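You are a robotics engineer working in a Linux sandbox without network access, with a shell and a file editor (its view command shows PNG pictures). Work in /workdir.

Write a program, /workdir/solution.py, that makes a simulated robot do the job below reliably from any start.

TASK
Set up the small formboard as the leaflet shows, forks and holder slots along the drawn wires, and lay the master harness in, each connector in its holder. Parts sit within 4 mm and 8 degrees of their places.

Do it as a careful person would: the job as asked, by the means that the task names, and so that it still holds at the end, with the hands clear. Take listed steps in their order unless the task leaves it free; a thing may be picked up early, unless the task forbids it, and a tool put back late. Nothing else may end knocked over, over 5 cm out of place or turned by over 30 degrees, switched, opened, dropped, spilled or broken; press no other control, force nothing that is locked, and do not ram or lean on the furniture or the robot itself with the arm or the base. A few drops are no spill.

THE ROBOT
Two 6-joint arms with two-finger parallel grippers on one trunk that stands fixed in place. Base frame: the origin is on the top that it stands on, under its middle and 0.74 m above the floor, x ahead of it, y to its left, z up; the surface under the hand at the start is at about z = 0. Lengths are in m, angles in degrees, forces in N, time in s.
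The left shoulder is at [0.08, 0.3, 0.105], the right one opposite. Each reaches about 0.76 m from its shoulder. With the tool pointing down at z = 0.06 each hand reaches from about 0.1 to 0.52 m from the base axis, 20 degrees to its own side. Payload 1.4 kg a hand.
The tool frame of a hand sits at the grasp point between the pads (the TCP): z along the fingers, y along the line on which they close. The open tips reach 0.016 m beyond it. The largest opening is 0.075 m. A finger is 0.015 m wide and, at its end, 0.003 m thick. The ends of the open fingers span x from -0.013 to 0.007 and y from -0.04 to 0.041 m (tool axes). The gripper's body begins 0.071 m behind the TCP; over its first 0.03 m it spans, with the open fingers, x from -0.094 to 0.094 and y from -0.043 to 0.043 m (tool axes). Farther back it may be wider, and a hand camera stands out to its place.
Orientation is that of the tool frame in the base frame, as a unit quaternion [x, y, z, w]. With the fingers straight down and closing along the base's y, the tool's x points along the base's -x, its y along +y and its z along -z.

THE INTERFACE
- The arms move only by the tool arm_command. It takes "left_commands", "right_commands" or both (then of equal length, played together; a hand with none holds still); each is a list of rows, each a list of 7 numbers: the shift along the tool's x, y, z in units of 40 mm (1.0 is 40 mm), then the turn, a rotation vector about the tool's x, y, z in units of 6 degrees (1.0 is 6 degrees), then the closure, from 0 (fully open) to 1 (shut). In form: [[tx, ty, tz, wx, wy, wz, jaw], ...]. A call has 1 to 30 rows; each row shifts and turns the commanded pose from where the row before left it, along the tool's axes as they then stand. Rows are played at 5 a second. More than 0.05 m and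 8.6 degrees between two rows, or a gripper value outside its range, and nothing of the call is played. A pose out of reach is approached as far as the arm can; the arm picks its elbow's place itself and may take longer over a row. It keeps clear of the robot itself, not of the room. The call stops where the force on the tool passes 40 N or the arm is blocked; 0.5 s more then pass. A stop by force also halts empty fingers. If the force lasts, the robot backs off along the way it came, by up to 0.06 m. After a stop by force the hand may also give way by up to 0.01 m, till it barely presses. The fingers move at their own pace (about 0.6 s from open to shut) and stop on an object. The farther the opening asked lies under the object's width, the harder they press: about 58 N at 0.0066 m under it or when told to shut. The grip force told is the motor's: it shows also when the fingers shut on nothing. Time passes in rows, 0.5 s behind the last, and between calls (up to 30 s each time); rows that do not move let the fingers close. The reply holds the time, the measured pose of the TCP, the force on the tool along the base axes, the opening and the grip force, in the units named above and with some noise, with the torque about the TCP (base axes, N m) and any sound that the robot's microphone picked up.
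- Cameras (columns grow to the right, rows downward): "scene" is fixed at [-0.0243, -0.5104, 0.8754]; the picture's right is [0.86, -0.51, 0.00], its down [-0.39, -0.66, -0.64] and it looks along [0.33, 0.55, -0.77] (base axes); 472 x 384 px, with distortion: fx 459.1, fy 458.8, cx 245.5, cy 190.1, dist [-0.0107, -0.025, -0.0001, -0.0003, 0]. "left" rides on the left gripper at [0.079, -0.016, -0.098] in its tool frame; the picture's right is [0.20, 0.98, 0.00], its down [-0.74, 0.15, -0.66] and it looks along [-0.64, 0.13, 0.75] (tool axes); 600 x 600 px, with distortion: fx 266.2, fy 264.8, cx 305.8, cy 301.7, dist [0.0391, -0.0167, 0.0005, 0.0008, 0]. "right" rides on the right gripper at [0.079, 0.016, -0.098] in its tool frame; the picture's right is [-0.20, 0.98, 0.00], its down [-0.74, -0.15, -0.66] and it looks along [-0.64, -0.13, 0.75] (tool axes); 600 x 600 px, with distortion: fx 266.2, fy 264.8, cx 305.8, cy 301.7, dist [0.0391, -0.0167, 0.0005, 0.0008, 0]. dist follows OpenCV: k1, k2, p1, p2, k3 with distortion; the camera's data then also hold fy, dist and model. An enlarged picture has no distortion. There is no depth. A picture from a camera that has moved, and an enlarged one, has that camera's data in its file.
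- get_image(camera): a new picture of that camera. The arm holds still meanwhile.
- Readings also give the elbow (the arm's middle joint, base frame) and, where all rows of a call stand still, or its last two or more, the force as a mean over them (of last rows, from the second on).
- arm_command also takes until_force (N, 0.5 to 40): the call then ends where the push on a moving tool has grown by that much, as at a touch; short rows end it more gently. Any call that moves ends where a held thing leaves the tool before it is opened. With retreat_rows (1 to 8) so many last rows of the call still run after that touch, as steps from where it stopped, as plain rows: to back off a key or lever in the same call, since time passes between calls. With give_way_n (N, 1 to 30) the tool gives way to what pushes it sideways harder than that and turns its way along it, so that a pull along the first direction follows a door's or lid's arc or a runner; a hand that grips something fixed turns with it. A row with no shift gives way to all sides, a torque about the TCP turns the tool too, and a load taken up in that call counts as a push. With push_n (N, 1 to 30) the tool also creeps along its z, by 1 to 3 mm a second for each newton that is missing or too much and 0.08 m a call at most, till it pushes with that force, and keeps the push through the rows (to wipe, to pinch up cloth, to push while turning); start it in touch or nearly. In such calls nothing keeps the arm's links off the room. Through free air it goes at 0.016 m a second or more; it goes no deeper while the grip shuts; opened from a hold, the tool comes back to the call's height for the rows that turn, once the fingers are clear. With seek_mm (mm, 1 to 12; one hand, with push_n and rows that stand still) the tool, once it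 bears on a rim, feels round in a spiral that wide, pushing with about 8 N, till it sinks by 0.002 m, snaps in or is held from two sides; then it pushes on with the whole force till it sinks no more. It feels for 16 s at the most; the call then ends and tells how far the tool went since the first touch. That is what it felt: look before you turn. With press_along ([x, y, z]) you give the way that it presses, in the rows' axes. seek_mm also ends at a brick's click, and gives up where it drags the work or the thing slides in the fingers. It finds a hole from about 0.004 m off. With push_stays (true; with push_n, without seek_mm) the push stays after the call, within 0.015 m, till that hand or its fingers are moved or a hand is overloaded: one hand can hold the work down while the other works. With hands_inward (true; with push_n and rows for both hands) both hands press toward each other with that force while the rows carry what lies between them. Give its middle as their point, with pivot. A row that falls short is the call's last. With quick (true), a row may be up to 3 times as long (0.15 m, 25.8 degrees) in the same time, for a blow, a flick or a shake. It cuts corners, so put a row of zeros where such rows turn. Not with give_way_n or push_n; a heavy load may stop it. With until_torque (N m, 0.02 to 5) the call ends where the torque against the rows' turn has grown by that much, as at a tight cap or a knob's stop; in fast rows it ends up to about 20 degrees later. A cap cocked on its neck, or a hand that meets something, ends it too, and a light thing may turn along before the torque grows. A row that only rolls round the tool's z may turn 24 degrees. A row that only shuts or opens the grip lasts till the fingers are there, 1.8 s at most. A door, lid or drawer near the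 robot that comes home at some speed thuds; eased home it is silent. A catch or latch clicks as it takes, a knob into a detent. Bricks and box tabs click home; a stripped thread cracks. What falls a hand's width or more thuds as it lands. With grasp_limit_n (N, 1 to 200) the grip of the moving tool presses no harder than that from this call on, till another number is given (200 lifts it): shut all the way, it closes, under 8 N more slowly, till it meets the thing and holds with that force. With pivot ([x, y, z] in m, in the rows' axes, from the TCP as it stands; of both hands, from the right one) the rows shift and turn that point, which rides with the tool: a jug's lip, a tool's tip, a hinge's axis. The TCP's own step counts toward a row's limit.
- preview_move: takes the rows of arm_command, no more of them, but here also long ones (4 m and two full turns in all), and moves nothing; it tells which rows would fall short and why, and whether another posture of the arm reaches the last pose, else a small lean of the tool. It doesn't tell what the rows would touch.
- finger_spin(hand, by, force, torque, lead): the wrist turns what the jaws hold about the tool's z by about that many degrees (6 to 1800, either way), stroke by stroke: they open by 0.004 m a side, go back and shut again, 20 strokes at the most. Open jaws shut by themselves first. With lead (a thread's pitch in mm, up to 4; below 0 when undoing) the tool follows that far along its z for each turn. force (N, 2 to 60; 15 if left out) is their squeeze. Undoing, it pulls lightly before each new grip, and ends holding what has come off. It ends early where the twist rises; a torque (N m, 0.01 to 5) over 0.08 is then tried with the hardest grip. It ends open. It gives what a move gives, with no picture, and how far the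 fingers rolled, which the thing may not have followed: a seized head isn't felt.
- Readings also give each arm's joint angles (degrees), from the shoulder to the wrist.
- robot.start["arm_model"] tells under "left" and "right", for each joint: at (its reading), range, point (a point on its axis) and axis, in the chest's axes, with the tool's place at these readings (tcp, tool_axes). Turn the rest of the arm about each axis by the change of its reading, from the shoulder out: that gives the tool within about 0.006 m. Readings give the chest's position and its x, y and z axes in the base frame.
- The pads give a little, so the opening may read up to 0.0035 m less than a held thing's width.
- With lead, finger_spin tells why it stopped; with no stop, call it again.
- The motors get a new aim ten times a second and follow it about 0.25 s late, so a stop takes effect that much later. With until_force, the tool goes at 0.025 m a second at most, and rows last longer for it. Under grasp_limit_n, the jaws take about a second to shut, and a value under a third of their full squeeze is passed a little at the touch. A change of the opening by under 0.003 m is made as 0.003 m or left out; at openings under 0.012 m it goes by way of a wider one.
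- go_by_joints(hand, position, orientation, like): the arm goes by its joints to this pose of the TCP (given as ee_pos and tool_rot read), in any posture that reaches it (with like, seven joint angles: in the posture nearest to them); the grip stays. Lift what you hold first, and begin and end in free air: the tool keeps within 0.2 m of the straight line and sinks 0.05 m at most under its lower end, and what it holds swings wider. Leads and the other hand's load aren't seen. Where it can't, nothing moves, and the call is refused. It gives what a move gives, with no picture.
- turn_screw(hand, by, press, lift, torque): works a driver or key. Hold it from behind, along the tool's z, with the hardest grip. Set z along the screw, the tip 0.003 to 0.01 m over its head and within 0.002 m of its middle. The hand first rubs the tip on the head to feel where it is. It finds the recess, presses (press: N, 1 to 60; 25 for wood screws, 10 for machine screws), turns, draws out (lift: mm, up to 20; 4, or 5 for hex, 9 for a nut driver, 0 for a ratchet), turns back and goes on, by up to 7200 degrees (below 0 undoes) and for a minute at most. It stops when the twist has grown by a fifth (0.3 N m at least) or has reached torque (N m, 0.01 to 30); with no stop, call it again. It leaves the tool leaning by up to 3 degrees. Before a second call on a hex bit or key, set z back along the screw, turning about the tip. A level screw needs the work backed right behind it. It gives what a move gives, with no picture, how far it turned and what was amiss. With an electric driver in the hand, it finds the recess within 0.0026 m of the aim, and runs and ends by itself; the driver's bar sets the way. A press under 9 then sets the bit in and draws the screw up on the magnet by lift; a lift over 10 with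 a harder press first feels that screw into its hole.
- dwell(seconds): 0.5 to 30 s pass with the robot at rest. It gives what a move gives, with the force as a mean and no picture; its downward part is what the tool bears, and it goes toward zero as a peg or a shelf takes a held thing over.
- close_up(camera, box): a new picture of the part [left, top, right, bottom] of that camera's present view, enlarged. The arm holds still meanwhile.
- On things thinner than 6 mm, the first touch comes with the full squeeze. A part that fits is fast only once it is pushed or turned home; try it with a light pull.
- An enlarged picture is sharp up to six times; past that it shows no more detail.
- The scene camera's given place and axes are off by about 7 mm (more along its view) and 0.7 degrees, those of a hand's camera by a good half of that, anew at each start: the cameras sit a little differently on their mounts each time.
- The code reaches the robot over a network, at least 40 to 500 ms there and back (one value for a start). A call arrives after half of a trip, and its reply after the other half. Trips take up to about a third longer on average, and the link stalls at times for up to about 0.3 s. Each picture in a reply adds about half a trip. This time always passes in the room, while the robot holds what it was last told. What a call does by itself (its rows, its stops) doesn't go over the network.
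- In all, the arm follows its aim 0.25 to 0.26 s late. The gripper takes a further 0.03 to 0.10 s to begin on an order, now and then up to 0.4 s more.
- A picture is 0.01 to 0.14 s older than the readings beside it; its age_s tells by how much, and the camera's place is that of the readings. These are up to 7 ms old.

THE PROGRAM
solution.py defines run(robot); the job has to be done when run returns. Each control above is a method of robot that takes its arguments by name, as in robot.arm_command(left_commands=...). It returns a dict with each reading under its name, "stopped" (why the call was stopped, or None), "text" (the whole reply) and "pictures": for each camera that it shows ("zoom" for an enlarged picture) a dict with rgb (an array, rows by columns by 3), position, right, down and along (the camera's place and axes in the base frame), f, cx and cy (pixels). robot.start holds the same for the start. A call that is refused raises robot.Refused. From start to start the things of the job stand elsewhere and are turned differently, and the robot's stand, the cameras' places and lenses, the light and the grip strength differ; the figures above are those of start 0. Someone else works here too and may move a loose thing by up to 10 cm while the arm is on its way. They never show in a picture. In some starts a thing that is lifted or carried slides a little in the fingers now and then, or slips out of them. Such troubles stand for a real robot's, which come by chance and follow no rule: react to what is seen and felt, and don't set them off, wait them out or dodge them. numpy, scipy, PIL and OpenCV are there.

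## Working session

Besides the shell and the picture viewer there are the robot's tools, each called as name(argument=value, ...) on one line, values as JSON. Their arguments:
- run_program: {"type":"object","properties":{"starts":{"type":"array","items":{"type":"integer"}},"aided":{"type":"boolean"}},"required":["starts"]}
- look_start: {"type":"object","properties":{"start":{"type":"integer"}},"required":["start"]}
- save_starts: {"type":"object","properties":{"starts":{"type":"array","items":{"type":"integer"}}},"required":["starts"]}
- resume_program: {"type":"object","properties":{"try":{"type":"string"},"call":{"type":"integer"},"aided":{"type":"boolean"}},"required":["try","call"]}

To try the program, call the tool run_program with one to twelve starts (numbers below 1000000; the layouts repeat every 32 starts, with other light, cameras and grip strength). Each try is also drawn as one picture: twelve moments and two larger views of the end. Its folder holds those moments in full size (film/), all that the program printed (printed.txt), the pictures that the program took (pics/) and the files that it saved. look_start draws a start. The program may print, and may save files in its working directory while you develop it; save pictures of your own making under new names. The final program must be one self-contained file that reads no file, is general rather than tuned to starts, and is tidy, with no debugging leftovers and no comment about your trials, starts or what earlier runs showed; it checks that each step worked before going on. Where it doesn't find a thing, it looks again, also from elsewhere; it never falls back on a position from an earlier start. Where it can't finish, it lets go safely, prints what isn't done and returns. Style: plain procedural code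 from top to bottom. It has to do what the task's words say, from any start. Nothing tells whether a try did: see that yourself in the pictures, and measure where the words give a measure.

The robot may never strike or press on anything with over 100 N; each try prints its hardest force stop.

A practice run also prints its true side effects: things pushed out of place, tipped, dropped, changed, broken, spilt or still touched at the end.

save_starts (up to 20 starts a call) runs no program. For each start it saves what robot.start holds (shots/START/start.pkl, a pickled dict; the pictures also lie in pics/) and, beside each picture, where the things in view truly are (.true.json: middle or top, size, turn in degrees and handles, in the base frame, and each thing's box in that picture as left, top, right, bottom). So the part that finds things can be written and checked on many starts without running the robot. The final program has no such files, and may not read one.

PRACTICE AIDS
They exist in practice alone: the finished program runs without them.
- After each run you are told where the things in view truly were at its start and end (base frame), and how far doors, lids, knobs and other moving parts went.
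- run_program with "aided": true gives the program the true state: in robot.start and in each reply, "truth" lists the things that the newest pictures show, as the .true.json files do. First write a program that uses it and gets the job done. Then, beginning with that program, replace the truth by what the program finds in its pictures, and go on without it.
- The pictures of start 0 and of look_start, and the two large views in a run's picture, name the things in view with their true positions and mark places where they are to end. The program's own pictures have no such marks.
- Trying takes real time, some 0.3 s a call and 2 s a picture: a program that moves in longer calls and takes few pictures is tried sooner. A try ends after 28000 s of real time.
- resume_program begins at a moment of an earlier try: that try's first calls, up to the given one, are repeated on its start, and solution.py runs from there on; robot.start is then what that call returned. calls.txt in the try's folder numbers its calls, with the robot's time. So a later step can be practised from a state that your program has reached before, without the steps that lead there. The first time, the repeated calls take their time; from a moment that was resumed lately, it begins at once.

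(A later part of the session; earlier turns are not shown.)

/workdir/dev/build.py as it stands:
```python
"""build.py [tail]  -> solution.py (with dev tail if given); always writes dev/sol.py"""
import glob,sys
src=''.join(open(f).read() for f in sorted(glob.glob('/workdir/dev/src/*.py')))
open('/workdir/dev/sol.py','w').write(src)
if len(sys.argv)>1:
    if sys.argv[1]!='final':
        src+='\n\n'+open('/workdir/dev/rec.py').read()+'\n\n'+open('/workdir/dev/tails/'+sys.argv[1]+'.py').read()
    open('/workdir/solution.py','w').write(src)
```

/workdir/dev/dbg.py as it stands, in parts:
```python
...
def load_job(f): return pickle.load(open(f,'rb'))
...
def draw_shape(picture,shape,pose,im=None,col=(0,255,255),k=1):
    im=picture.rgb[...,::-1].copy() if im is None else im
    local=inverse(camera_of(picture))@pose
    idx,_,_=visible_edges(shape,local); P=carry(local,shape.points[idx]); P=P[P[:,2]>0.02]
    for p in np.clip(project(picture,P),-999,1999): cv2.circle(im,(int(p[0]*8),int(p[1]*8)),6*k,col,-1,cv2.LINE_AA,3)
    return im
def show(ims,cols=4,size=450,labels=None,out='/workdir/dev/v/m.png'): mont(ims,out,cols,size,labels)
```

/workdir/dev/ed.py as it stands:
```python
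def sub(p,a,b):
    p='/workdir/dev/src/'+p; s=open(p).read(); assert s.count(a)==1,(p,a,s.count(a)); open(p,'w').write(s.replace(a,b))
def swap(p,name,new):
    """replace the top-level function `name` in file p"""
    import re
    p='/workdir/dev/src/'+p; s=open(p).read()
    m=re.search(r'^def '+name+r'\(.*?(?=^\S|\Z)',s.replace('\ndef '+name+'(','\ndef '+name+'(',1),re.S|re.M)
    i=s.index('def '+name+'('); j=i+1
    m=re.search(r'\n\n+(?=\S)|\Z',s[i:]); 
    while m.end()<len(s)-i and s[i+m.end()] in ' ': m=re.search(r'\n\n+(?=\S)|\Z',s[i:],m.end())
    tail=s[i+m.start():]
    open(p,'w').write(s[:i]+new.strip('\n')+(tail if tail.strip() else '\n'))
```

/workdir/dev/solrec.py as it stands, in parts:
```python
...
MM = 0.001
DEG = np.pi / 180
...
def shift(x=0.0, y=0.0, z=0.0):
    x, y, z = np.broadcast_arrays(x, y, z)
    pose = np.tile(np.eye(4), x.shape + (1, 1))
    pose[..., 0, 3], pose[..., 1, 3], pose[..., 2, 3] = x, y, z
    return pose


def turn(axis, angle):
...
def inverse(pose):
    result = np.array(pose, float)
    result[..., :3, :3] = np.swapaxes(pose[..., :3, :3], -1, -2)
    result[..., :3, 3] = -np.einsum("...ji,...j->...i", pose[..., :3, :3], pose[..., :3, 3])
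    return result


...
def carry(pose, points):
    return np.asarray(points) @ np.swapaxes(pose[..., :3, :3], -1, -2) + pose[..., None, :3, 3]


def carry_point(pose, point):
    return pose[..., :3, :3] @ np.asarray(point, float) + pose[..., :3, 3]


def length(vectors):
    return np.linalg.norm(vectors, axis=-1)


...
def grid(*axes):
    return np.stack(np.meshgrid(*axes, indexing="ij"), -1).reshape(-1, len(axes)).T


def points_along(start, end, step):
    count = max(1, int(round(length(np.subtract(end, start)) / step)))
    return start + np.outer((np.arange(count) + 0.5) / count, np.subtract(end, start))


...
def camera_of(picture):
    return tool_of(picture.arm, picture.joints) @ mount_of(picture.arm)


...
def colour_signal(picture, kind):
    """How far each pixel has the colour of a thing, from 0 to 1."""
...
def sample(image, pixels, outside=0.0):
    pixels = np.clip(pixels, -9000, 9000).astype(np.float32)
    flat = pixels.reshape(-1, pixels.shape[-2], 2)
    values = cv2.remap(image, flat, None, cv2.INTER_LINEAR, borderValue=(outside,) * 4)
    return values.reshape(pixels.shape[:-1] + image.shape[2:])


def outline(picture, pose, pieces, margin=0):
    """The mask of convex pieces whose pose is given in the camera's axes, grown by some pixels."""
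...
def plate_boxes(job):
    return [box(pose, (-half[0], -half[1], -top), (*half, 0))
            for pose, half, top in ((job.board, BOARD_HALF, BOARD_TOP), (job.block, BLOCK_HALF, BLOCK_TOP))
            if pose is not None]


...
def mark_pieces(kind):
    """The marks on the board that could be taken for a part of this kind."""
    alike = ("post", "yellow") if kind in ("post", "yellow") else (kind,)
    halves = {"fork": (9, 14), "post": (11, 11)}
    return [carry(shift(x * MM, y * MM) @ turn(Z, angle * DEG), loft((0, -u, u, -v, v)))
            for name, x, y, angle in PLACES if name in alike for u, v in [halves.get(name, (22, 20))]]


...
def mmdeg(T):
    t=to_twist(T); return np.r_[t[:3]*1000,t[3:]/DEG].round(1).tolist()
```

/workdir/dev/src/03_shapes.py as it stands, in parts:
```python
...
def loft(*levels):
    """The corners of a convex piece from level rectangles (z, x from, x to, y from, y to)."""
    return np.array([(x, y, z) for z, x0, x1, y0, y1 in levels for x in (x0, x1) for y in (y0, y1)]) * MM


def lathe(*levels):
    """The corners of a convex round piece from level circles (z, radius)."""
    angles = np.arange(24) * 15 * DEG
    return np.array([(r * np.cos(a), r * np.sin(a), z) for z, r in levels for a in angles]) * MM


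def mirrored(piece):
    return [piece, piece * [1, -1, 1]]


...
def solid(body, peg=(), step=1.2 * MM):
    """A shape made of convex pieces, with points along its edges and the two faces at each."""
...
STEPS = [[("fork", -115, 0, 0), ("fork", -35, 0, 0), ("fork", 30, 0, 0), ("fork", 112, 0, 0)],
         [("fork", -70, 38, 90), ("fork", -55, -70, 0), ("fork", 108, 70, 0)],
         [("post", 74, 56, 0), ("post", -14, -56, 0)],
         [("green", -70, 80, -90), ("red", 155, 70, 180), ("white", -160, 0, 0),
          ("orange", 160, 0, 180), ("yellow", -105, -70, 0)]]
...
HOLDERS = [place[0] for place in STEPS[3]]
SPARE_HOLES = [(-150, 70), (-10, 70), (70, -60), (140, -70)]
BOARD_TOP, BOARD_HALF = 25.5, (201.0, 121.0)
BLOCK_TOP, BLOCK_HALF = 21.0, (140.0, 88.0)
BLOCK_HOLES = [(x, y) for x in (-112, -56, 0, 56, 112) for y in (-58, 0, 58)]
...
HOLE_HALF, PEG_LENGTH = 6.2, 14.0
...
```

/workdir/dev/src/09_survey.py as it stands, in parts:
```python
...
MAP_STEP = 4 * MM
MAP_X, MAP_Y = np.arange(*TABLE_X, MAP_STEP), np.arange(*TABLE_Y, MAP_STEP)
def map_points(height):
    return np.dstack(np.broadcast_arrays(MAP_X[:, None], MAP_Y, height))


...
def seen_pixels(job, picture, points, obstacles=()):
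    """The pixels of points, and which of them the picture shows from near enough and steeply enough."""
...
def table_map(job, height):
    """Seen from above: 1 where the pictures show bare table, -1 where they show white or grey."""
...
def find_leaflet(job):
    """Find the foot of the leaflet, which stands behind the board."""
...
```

```bash
cd /workdir/dev; cat > src/05_parts.py <<'E'


# ---------------------------------------------------------------- the parts and the harness

def peg_piece():
    return loft((0, -4.75, 4.75, -4.75, 4.75), (2.5 - PEG_LENGTH, -4.75, 4.75, -4.75, 4.75),
                (-PEG_LENGTH, -3.9, 3.9, -3.9, 3.9))


def fork_pieces():
    prong = loft((12, -7, 7, 6.5, 11.5), (34.5, -7, 7, 6.5, 11.5), (39.8, -7, 7, 10, 11.5))
    return [loft((0, -7, 7, -11.5, 11.5), (12, -7, 7, -11.5, 11.5))] + mirrored(prong)


def holder_pieces():
    walls = [(9, 4), (20.2, 4), (25, 1.7)]
    return ([loft((0, -18.5, 18.5, -16.5, 16.5), (9, -18.5, 18.5, -16.5, 16.5)),
             loft(*[(z, -18.5, wall - 18.5, -16.5, 16.5) for z, wall in walls])]
            + mirrored(loft(*[(z, -14.5, 14.5, 16.5 - wall, 16.5) for z, wall in walls]))
            + mirrored(loft(*[(z, 18.5 - wall, 18.5, 7.5, 16.5) for z, wall in walls])))


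def resting_turns(spins):
    """Ways that a part may rest: upright, leaning or lying (by tilt, bearing and spin), or upside down."""
    tilt, bearing, spin = grid(np.array([22, 45, 67, 90]), np.arange(0, 360, 15), np.array(spins)) * DEG
    yaws = turn(Z, np.arange(0, 180, 10 if len(spins) > 1 else 180) * DEG)
    return np.concatenate([yaws, turn(Z, bearing) @ turn(Y, tilt) @ turn(Z, spin), yaws @ turn(X, np.pi)])


def grasp_pose(spin, tilt, along, height):
    """The tool in the axes of a thing, with the middle of its pads at this place on the thing's faces."""
    return turn(Z, spin) @ shift(along, 0, height) @ turn(Y, np.pi - tilt) @ shift(z=-8 * MM)


def part_grasps(shape, size, is_round):
    """Grasps on opposite faces of a part, each with a cost by how well the pads bear on it."""
    spins = np.arange(0, 360, 15 if is_round else 90) * DEG
    spin, tilt, along, height = grid(spins, np.arange(-120, 121, 10) * DEG, np.arange(-12, 13, 3) * MM,
                                     np.arange(9 * MM, size[2], 8 * MM if is_round else 3 * MM))
    poses = grasp_pose(spin, tilt, along, height)
    widths = np.where(np.abs(np.cos(spin)) > 0.7, size[1], size[0])
    pad_x, pad_z = grid(np.arange(-6, 6.1, 1.5) * MM, np.arange(-9, 15.1, 1.5) * MM)
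    pad, bearing = carry(poses, np.column_stack([pad_x, 0 * pad_x, pad_z])), True
    for side in (-1, 1):
        face = pad + (side * (widths / 2 - 0.5 * MM)[:, None] * poses[:, :3, 1])[:, None]
        bearing = bearing & np.any([(face @ planes[:, :3].T + planes[:, 3]).max(-1) < 0
                                    for planes in shape.planes[:len(shape.body)]], 0)
    area = bearing.sum(1) * (6.0 if is_round else 2.25)
    off_axis = length(np.sum(pad[..., :2] * bearing[..., None], 1)) / np.maximum(bearing.sum(1), 1)
    costs = 90 / np.maximum(area, 1) + off_axis / (8 * MM) + np.abs(along) / (30 * MM) + 0.4 * (tilt / (50 * DEG)) ** 2
    keep = (area > 60) & (off_axis < 9 * MM) & ((np.abs(tilt) > 25 * DEG) | (np.abs(along) < 4 * MM))
    family = np.round(spin / DEG) * 1000 + np.round(tilt / DEG)
    return Record(poses=poses[keep], widths=widths[keep], costs=costs[keep], tilts=tilt[keep], family=family[keep])


def part_kind(body, symmetry, blob=None):
    """A part has its origin at its shoulder, z up its body, its peg below, and x along the wire."""
    corners = np.vstack(body) / MM
    low, high = corners.min(0), corners.max(0)
    steps = [np.linspace(a + 3, b - 3, int((b - a) / 7) + 1) for a, b in zip(low, high)]
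    balls = [(*point, 3.5) for point in grid(*steps).T] + [(0, 0, -4, 5.5), (0, 0, -9, 5.5)]
    shape, is_round = solid(body, [peg_piece()]), symmetry == 4
    return Record(shape=shape, symmetry=symmetry, boxes=[(low, high), ((-5, -5, -PEG_LENGTH), (5, 5, 0))],
                  balls=np.array(balls) * MM, middle=np.array([0, 0, high[2] / 2 * MM]), blob=blob or body,
                  turns=resting_turns([0] if is_round else range(0, 180, 30)),
                  grasps=part_grasps(shape, (high - low) * MM, is_round))


# The harness has the axes of the board, with its origin on the middle line of its trunk.
TRUNK_RADIUS, BRANCH_RADIUS, SLEEVE_RADIUS, CONNECTOR_HALF = 4.5, 3.5, 6.5, np.array([13.0, 11.0, 9.0])
TUBES = [(-140, 0, 140, 0, TRUNK_RADIUS), (-70, 0, -70, 60, BRANCH_RADIUS), (60, 0, 60, 58, BRANCH_RADIUS),
         (72, 70, 135, 70, BRANCH_RADIUS), (0, 0, 0, -58, BRANCH_RADIUS), (-12, -70, -85, -70, BRANCH_RADIUS),
         (60, 59, 71, 70, BRANCH_RADIUS), (0, -59, -11, -70, BRANCH_RADIUS)]
SLEEVES = [(x - 10, 0, x + 10, 0, SLEEVE_RADIUS) for x in (-70, 0, 60)]
HARNESS_ON_TABLE, HARNESS_ON_BOARD = 9 * MM, 18 * MM


def tube_piece(x0, y0, x1, y1, radius):
    along = shift(x0 * MM, y0 * MM) @ turn(Z, np.arctan2(y1 - y0, x1 - x0)) @ turn(Y, 90 * DEG)
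    return carry(along, lathe((0, radius), (np.hypot(x1 - x0, y1 - y0), radius)))


def harness_kind():
    boxes = [((min(x0, x1) - r * (y0 != y1), min(y0, y1) - r * (x0 != x1), -r),
              (max(x0, x1) + r * (y0 != y1), max(y0, y1) + r * (x0 != x1), r)) for x0, y0, x1, y1, r in TUBES + SLEEVES]
    balls = [(*point, 0, r + 1) for x0, y0, x1, y1, r in TUBES for point in points_along((x0, y0), (x1, y1), 12)]
    connectors = []
    for _, x, y, angle in STEPS[3]:
        half = CONNECTOR_HALF[[1, 0, 2]] if angle % 180 else CONNECTOR_HALF
        boxes.append(((x, y, 0) - half, (x, y, 0) + half))
        balls += [(x + dx, y + dy, 0, 10) for dx in (-5, 5) for dy in (-5, 5)]
        connectors.append(loft(*[(z, x - half[0], x + half[0], y - half[1], y + half[1]) for z in (-half[2], half[2])]))
    shape = solid([tube_piece(*tube) for tube in TUBES + SLEEVES], connectors, 3 * MM)
    spin, tilt, along, height = grid(np.array([0, np.pi]), np.arange(-20, 46, 5) * DEG, np.arange(-30, 31, 2) * MM,
                                     np.array([1.0, 3.0]) * MM)
    poses = grasp_pose(spin, tilt, along, height)
    costs = np.abs(poses[:, 0, 3] + 0.01) / 0.04 + height / (8 * MM) + 0.4 * (tilt / (30 * DEG)) ** 2
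    grasps = Record(poses=poses, widths=np.full(len(poses), 2 * TRUNK_RADIUS * MM), costs=costs, tilts=tilt,
                    family=np.round(spin / DEG) * 1000 + np.round(tilt / DEG))
    return Record(shape=shape, symmetry=1, boxes=boxes, balls=np.array(balls) * MM, middle=np.zeros(3), grasps=grasps)


KINDS = {"fork": part_kind(fork_pieces(), 2), "post": part_kind([lathe((0, 7.5), (32, 7.5), (39.1, 4))], 4),
         **dict.fromkeys(HOLDERS, part_kind(holder_pieces(), 1, [loft(*[(z, -18.5, 18.5, -16.5, 16.5) for z in (0, 25)])])),
         "harness": harness_kind()}
E
python3 - <<'E'
from ed import *
sub('03_shapes.py','BOARD_TOP, BOARD_HALF = 25.5','BOARD_TOP, BOARD_HALF = 26.0')
sub('03_shapes.py','BLOCK_TOP, BLOCK_HALF = 21.0','BLOCK_TOP, BLOCK_HALF = 21.4')
E
cat >> src/09_survey.py <<'E'


def on_plate(points, pose, half, margin=0.0):
    if pose is None:
        return np.zeros(np.shape(points)[:-1], bool)
    return np.all(np.abs(carry(inverse(pose), points)[..., :2]) < np.multiply(half, MM) + margin, -1)


def find_table(job):
    """Mark on the map how far the table reaches."""
    bare = cv2.morphologyEx((table_map(job, 0.0) > 0.5).astype(np.uint8), cv2.MORPH_OPEN, np.ones((5, 5), np.uint8))
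    job.table = np.zeros(bare.shape, np.uint8)
    if bare.any():
        cv2.fillConvexPoly(job.table, cv2.convexHull(cv2.findNonZero(bare)), 1)


def colour_votes(job, kinds):
    """For each kind, height and spot of the map: the share of the pictures that show its colour there."""
    points = np.array([map_points(height * MM) for height in (7, 20, 31, 42)], np.float32)
    hits, counts = np.zeros((2, len(kinds)) + points.shape[:-1], np.float32)
    for picture in job.pictures:
        pixels, shown = seen_pixels(job, picture, points, plate_boxes(job))
        to_camera = inverse(camera_of(picture))
        for index, kind in enumerate(kinds):
            known = outline(picture, to_camera @ job.board, mark_pieces(kind), 2)
            for thing in job.things:
                if thing.kind in (kind, "harness") or (thing.kind, kind) == ("yellow", "post"):
                    known |= outline(picture, to_camera @ thing.pose, KINDS[thing.kind].shape.pieces, 3)
            counted = shown * sample(np.float32(~known), pixels)
            hits[index] += counted * sample(colour_signal(picture, kind), pixels)
            counts[index] += counted
    return points, hits / (counts + 0.8) * job.table


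def colour_spots(job, kinds):
    """For each kind, the points at which the pictures agree on its colour, the surest first."""
    points, votes = colour_votes(job, kinds)
    spots = {}
    for kind, layers in zip(kinds, votes):
        blur = 1.6 if kind in HOLDERS else 0.7
        layers, spots[kind] = np.array([cv2.GaussianBlur(layer, (0, 0), blur) for layer in layers]), []
        while layers.max() > 0.25 and len(spots[kind]) < 14:
            near = length(points - points[np.unravel_index(layers.argmax(), layers.shape)]) < 0.027
            weights = np.maximum(layers[near] - 0.6 * layers.max(), 0)
            spots[kind].append(Record(point=weights @ points[near] / weights.sum(), votes=layers.max()))
            layers[length((points - spots[kind][-1].point)[..., :2]) < 0.025] = 0
            layers[near] = 0
    return spots


def harness_guess(job):
    """The pose of the harness on the table that best explains the map, or None."""
    chart = np.minimum(1 - table_map(job, HARNESS_ON_TABLE), 1) * job.table
    chart[on_plate(map_points(0.0), job.board, BOARD_HALF, 0.015) | on_plate(map_points(0.0), job.block, BLOCK_HALF, 0.01)] = 0
    chart = cv2.GaussianBlur(chart, (0, 0), 0.8) - cv2.GaussianBlur(chart, (0, 0), 5)
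    points, best = KINDS["harness"].balls[:, :3], (0.2, None)
    for turned in turn(Z, np.arange(0, 360, 2) * DEG):
        stencil = np.zeros((101, 101), np.float32)
        np.add.at(stencil, tuple(np.round(carry(turned, points)[:, :2].T / MAP_STEP).astype(int) + 50), 1 / len(points))
        _, score, _, (column, row) = cv2.minMaxLoc(cv2.filter2D(chart, -1, stencil, borderType=cv2.BORDER_CONSTANT))
        if score > best[0]:
            best = score, shift(MAP_X[row], MAP_Y[column], HARNESS_ON_TABLE) @ turned
    return best[1]
E
python3 build.py; cat > /tmp/t.py <<'E'
import time; t0=time.time()
exec(open('/workdir/dev/dbg.py').read())
print(time.time()-t0,{k:len(v.grasps.poses) for k,v in KINDS.items()})
ims=[]
for r in map(int,sys.argv[1:]):
    job=load_job(f'/workdir/runs/009_start{r}/job.pkl')
    t0=time.time()
    if job.leaflet is None: find_leaflet(job)
    find_table(job); h=harness_guess(job); t1=time.time()
    print(r,job.leaflet is not None,mmdeg(inverse(job.to_mine)@h@shift(0,0.006)),[(t['centre'],t['yaw']) for t in job.truth if t['name']=='master harness'],t1-t0)
    job.things.append(Record(kind='harness',pose=h))
    kinds=HOLDERS+['fork','post']; spots=colour_spots(job,kinds); print('  t',time.time()-t1)
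    T=[t for t in job.truth if 'p' in t]
    for k in kinds:
        print('  ',k,[(round(float(s.votes),2),min((round(float(length(t['p']-s.point)*1000)),t['name'][-4:]) for t in T)) for s in spots[k]])
    for p in job.pictures:
        c=carry_point(inverse(camera_of(p)),h[:3,3])
        if c[2]>0 and length(c)<0.33 and -1<c[1]/c[2]<-0.2 and abs(c[0]/c[2])<0.7: ims.append(draw_shape(p,KINDS['harness'].shape,h))
show(ims[:8])
E
python3 /tmp/t.py 5 6 11 > /tmp/a.txt & python3 /tmp/t.py 14 24 10; wait; cat /tmp/a.txt
```

```text
8.251197338104248 {'fork': 6322, 'post': 13824, 'green': 2570, 'red': 2570, 'white': 2570, 'orange': 2570, 'yellow': 2570, 'harness': 1736}
14 True [304.6, 518.7, 9.0, -0.0, -0.0, -139.8] [([0.304, 0.518, 0.009], -140.0)] 4.877728700637817
  t 7.37484335899353
   green [(0.82, (7, 'lder')), (0.63, (31, 'lder')), (0.56, (28, 'lder')), (0.5, (26, 'lder')), (0.4, (32, 'lder')), (0.33, (44, 'lder')), (0.27, (51, 'lder'))]
   red [(0.9, (9, 'lder')), (0.61, (28, 'lder')), (0.55, (36, 'lder')), (0.41, (33, 'lder')), (0.39, (28, 'lder'))]
   white [(0.76, (349, 'post')), (0.74, (315, 'post')), (0.72, (132, 'fork')), (0.71, (381, 'post')), (0.71, (58, 'post')), (0.7, (75, 'post')), (0.7, (214, 'post')), (0.69, (109, 'fork')), (0.69, (149, 'fork')), (0.68, (171, 'post')), (0.68, (248, 'post')), (0.67, (138, 'post')), (0.65, (293, 'post')), (0.64, (61, 'post'))]
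   orange [(0.87, (5, 'lder')), (0.52, (28, 'lder')), (0.45, (38, 'lder')), (0.39, (26, 'lder')), (0.28, (32, 'lder'))]
   yellow [(0.88, (6, 'lder')), (0.57, (29, 'lder')), (0.55, (36, 'lder')), (0.52, (26, 'lder')), (0.44, (30, 'lder')), (0.43, (7, 'post')), (0.32, (36, 'fork')), (0.28, (42, 'lder'))]
   fork [(0.92, (3, 'fork')), (0.91, (2, 'fork')), (0.91, (1, 'fork')), (0.9, (5, 'fork')), (0.89, (2, 'fork')), (0.86, (9, 'fork')), (0.83, (1, 'fork')), (0.58, (28, 'fork')), (0.47, (30, 'fork')), (0.47, (39, 'fork')), (0.44, (35, 'fork')), (0.43, (27, 'fork')), (0.41, (30, 'fork')), (0.4, (36, 'fork'))]
   post [(0.92, (7, 'lder')), (0.9, (6, 'post')), (0.87, (22, 'lder')), (0.85, (4, 'post')), (0.69, (34, 'lder')), (0.66, (33, 'fork')), (0.54, (28, 'lder')), (0.43, (35, 'post')), (0.34, (35, 'fork')), (0.33, (35, 'post')), (0.32, (43, 'lder')), (0.29, (47, 'fork')), (0.28, (154, 'post')), (0.27, (32, 'post'))]
24 True [445.4, 592.6, 9.0, 0.0, 0.0, -18.4] [([0.446, 0.592, 0.009], -18.0)] 4.757007837295532
  t 6.718829870223999
   green [(0.88, (8, 'lder')), (0.52, (25, 'lder')), (0.45, (29, 'lder')), (0.29, (41, 'lder')), (0.28, (27, 'lder'))]
   red [(0.84, (4, 'lder')), (0.59, (26, 'lder')), (0.53, (36, 'lder')), (0.38, (30, 'lder')), (0.35, (26, 'lder'))]
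   white [(0.78, (191, 'fork')), (0.78, (105, 'fork')), (0.78, (143, 'fork')), (0.76, (79, 'fork')), (0.72, (167, 'fork')), (0.72, (60, 'fork')), (0.72, (3, 'lder')), (0.67, (74, 'fork')), (0.65, (114, 'fork')), (0.63, (57, 'fork')), (0.59, (65, 'lder')), (0.59, (221, 'fork')), (0.57, (79, 'fork')), (0.56, (73, 'lder'))]
   orange [(0.83, (5, 'lder')), (0.67, (28, 'lder')), (0.6, (36, 'lder')), (0.43, (35, 'lder')), (0.4, (25, 'lder')), (0.27, (36, 'lder'))]
   yellow [(0.86, (9, 'lder')), (0.68, (22, 'lder')), (0.61, (42, 'lder')), (0.58, (26, 'lder')), (0.3, (45, 'lder')), (0.27, (7, 'post'))]
   fork [(0.94, (2, 'fork')), (0.92, (2, 'fork')), (0.92, (2, 'fork')), (0.91, (2, 'fork')), (0.88, (1, 'fork')), (0.86, (2, 'fork')), (0.86, (1, 'fork')), (0.45, (34, 'fork')), (0.44, (34, 'fork')), (0.44, (34, 'fork')), (0.43, (40, 'fork')), (0.42, (33, 'fork')), (0.42, (32, 'fork')), (0.41, (30, 'fork'))]
   post [(0.91, (9, 'lder')), (0.87, (4, 'post')), (0.86, (20, 'lder')), (0.82, (4, 'post')), (0.76, (41, 'lder')), (0.64, (32, 'lder')), (0.47, (25, 'lder')), (0.46, (35, 'post')), (0.42, (156, 'fork')), (0.4, (43, 'lder')), (0.36, (45, 'lder')), (0.36, (157, 'fork')), (0.3, (36, 'post')), (0.3, (150, 'fork'))]
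10 True [349.7, 369.7, 9.0, 0.0, 0.0, -49.2] [([0.349, 0.368, 0.009], -48.0)] 4.792903900146484
  t 6.197626113891602
   green [(0.79, (7, 'lder')), (0.67, (30, 'lder')), (0.58, (32, 'lder')), (0.46, (31, 'lder')), (0.38, (34, 'lder')), (0.27, (34, 'lder'))]
   red [(0.86, (5, 'lder')), (0.63, (27, 'lder')), (0.59, (34, 'lder')), (0.53, (26, 'lder')), (0.37, (40, 'lder')), (0.37, (38, 'lder'))]
   white [(0.89, (312, 'fork')), (0.88, (60, 'fork')), (0.87, (260, 'fork')), (0.87, (49, 'fork')), (0.86, (89, 'fork')), (0.85, (220, 'fork')), (0.84, (41, 'post')), (0.8, (185, 'fork')), (0.8, (15, 'lder')), (0.77, (147, 'fork')), (0.76, (285, 'fork')), (0.75, (117, 'fork')), (0.74, (33, 'post')), (0.74, (21, 'lder'))]
   orange [(0.85, (4, 'lder')), (0.65, (29, 'lder')), (0.56, (33, 'lder')), (0.48, (31, 'lder')), (0.4, (27, 'lder')), (0.26, (47, 'lder')), (0.26, (32, 'lder'))]
   yellow [(0.86, (5, 'lder')), (0.63, (27, 'lder')), (0.54, (35, 'lder')), (0.47, (28, 'lder')), (0.42, (32, 'lder')), (0.37, (2, 'post')), (0.3, (44, 'lder')), (0.27, (43, 'lder'))]
   fork [(0.92, (1, 'fork')), (0.92, (1, 'fork')), (0.92, (1, 'fork')), (0.91, (2, 'fork')), (0.9, (1, 'fork')), (0.9, (2, 'fork')), (0.88, (2, 'fork')), (0.59, (34, 'fork')), (0.53, (36, 'fork')), (0.51, (37, 'fork')), (0.49, (32, 'fork')), (0.47, (31, 'fork')), (0.46, (32, 'fork')), (0.46, (29, 'post'))]
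   post [(0.9, (6, 'lder')), (0.88, (2, 'post')), (0.86, (25, 'lder')), (0.85, (5, 'post')), (0.76, (25, 'lder')), (0.59, (36, 'lder')), (0.51, (38, 'lder')), (0.29, (53, 'lder')), (0.28, (29, 'post')), (0.28, (32, 'post')), (0.26, (123, 'fork')), (0.26, (114, 'fork'))]
```

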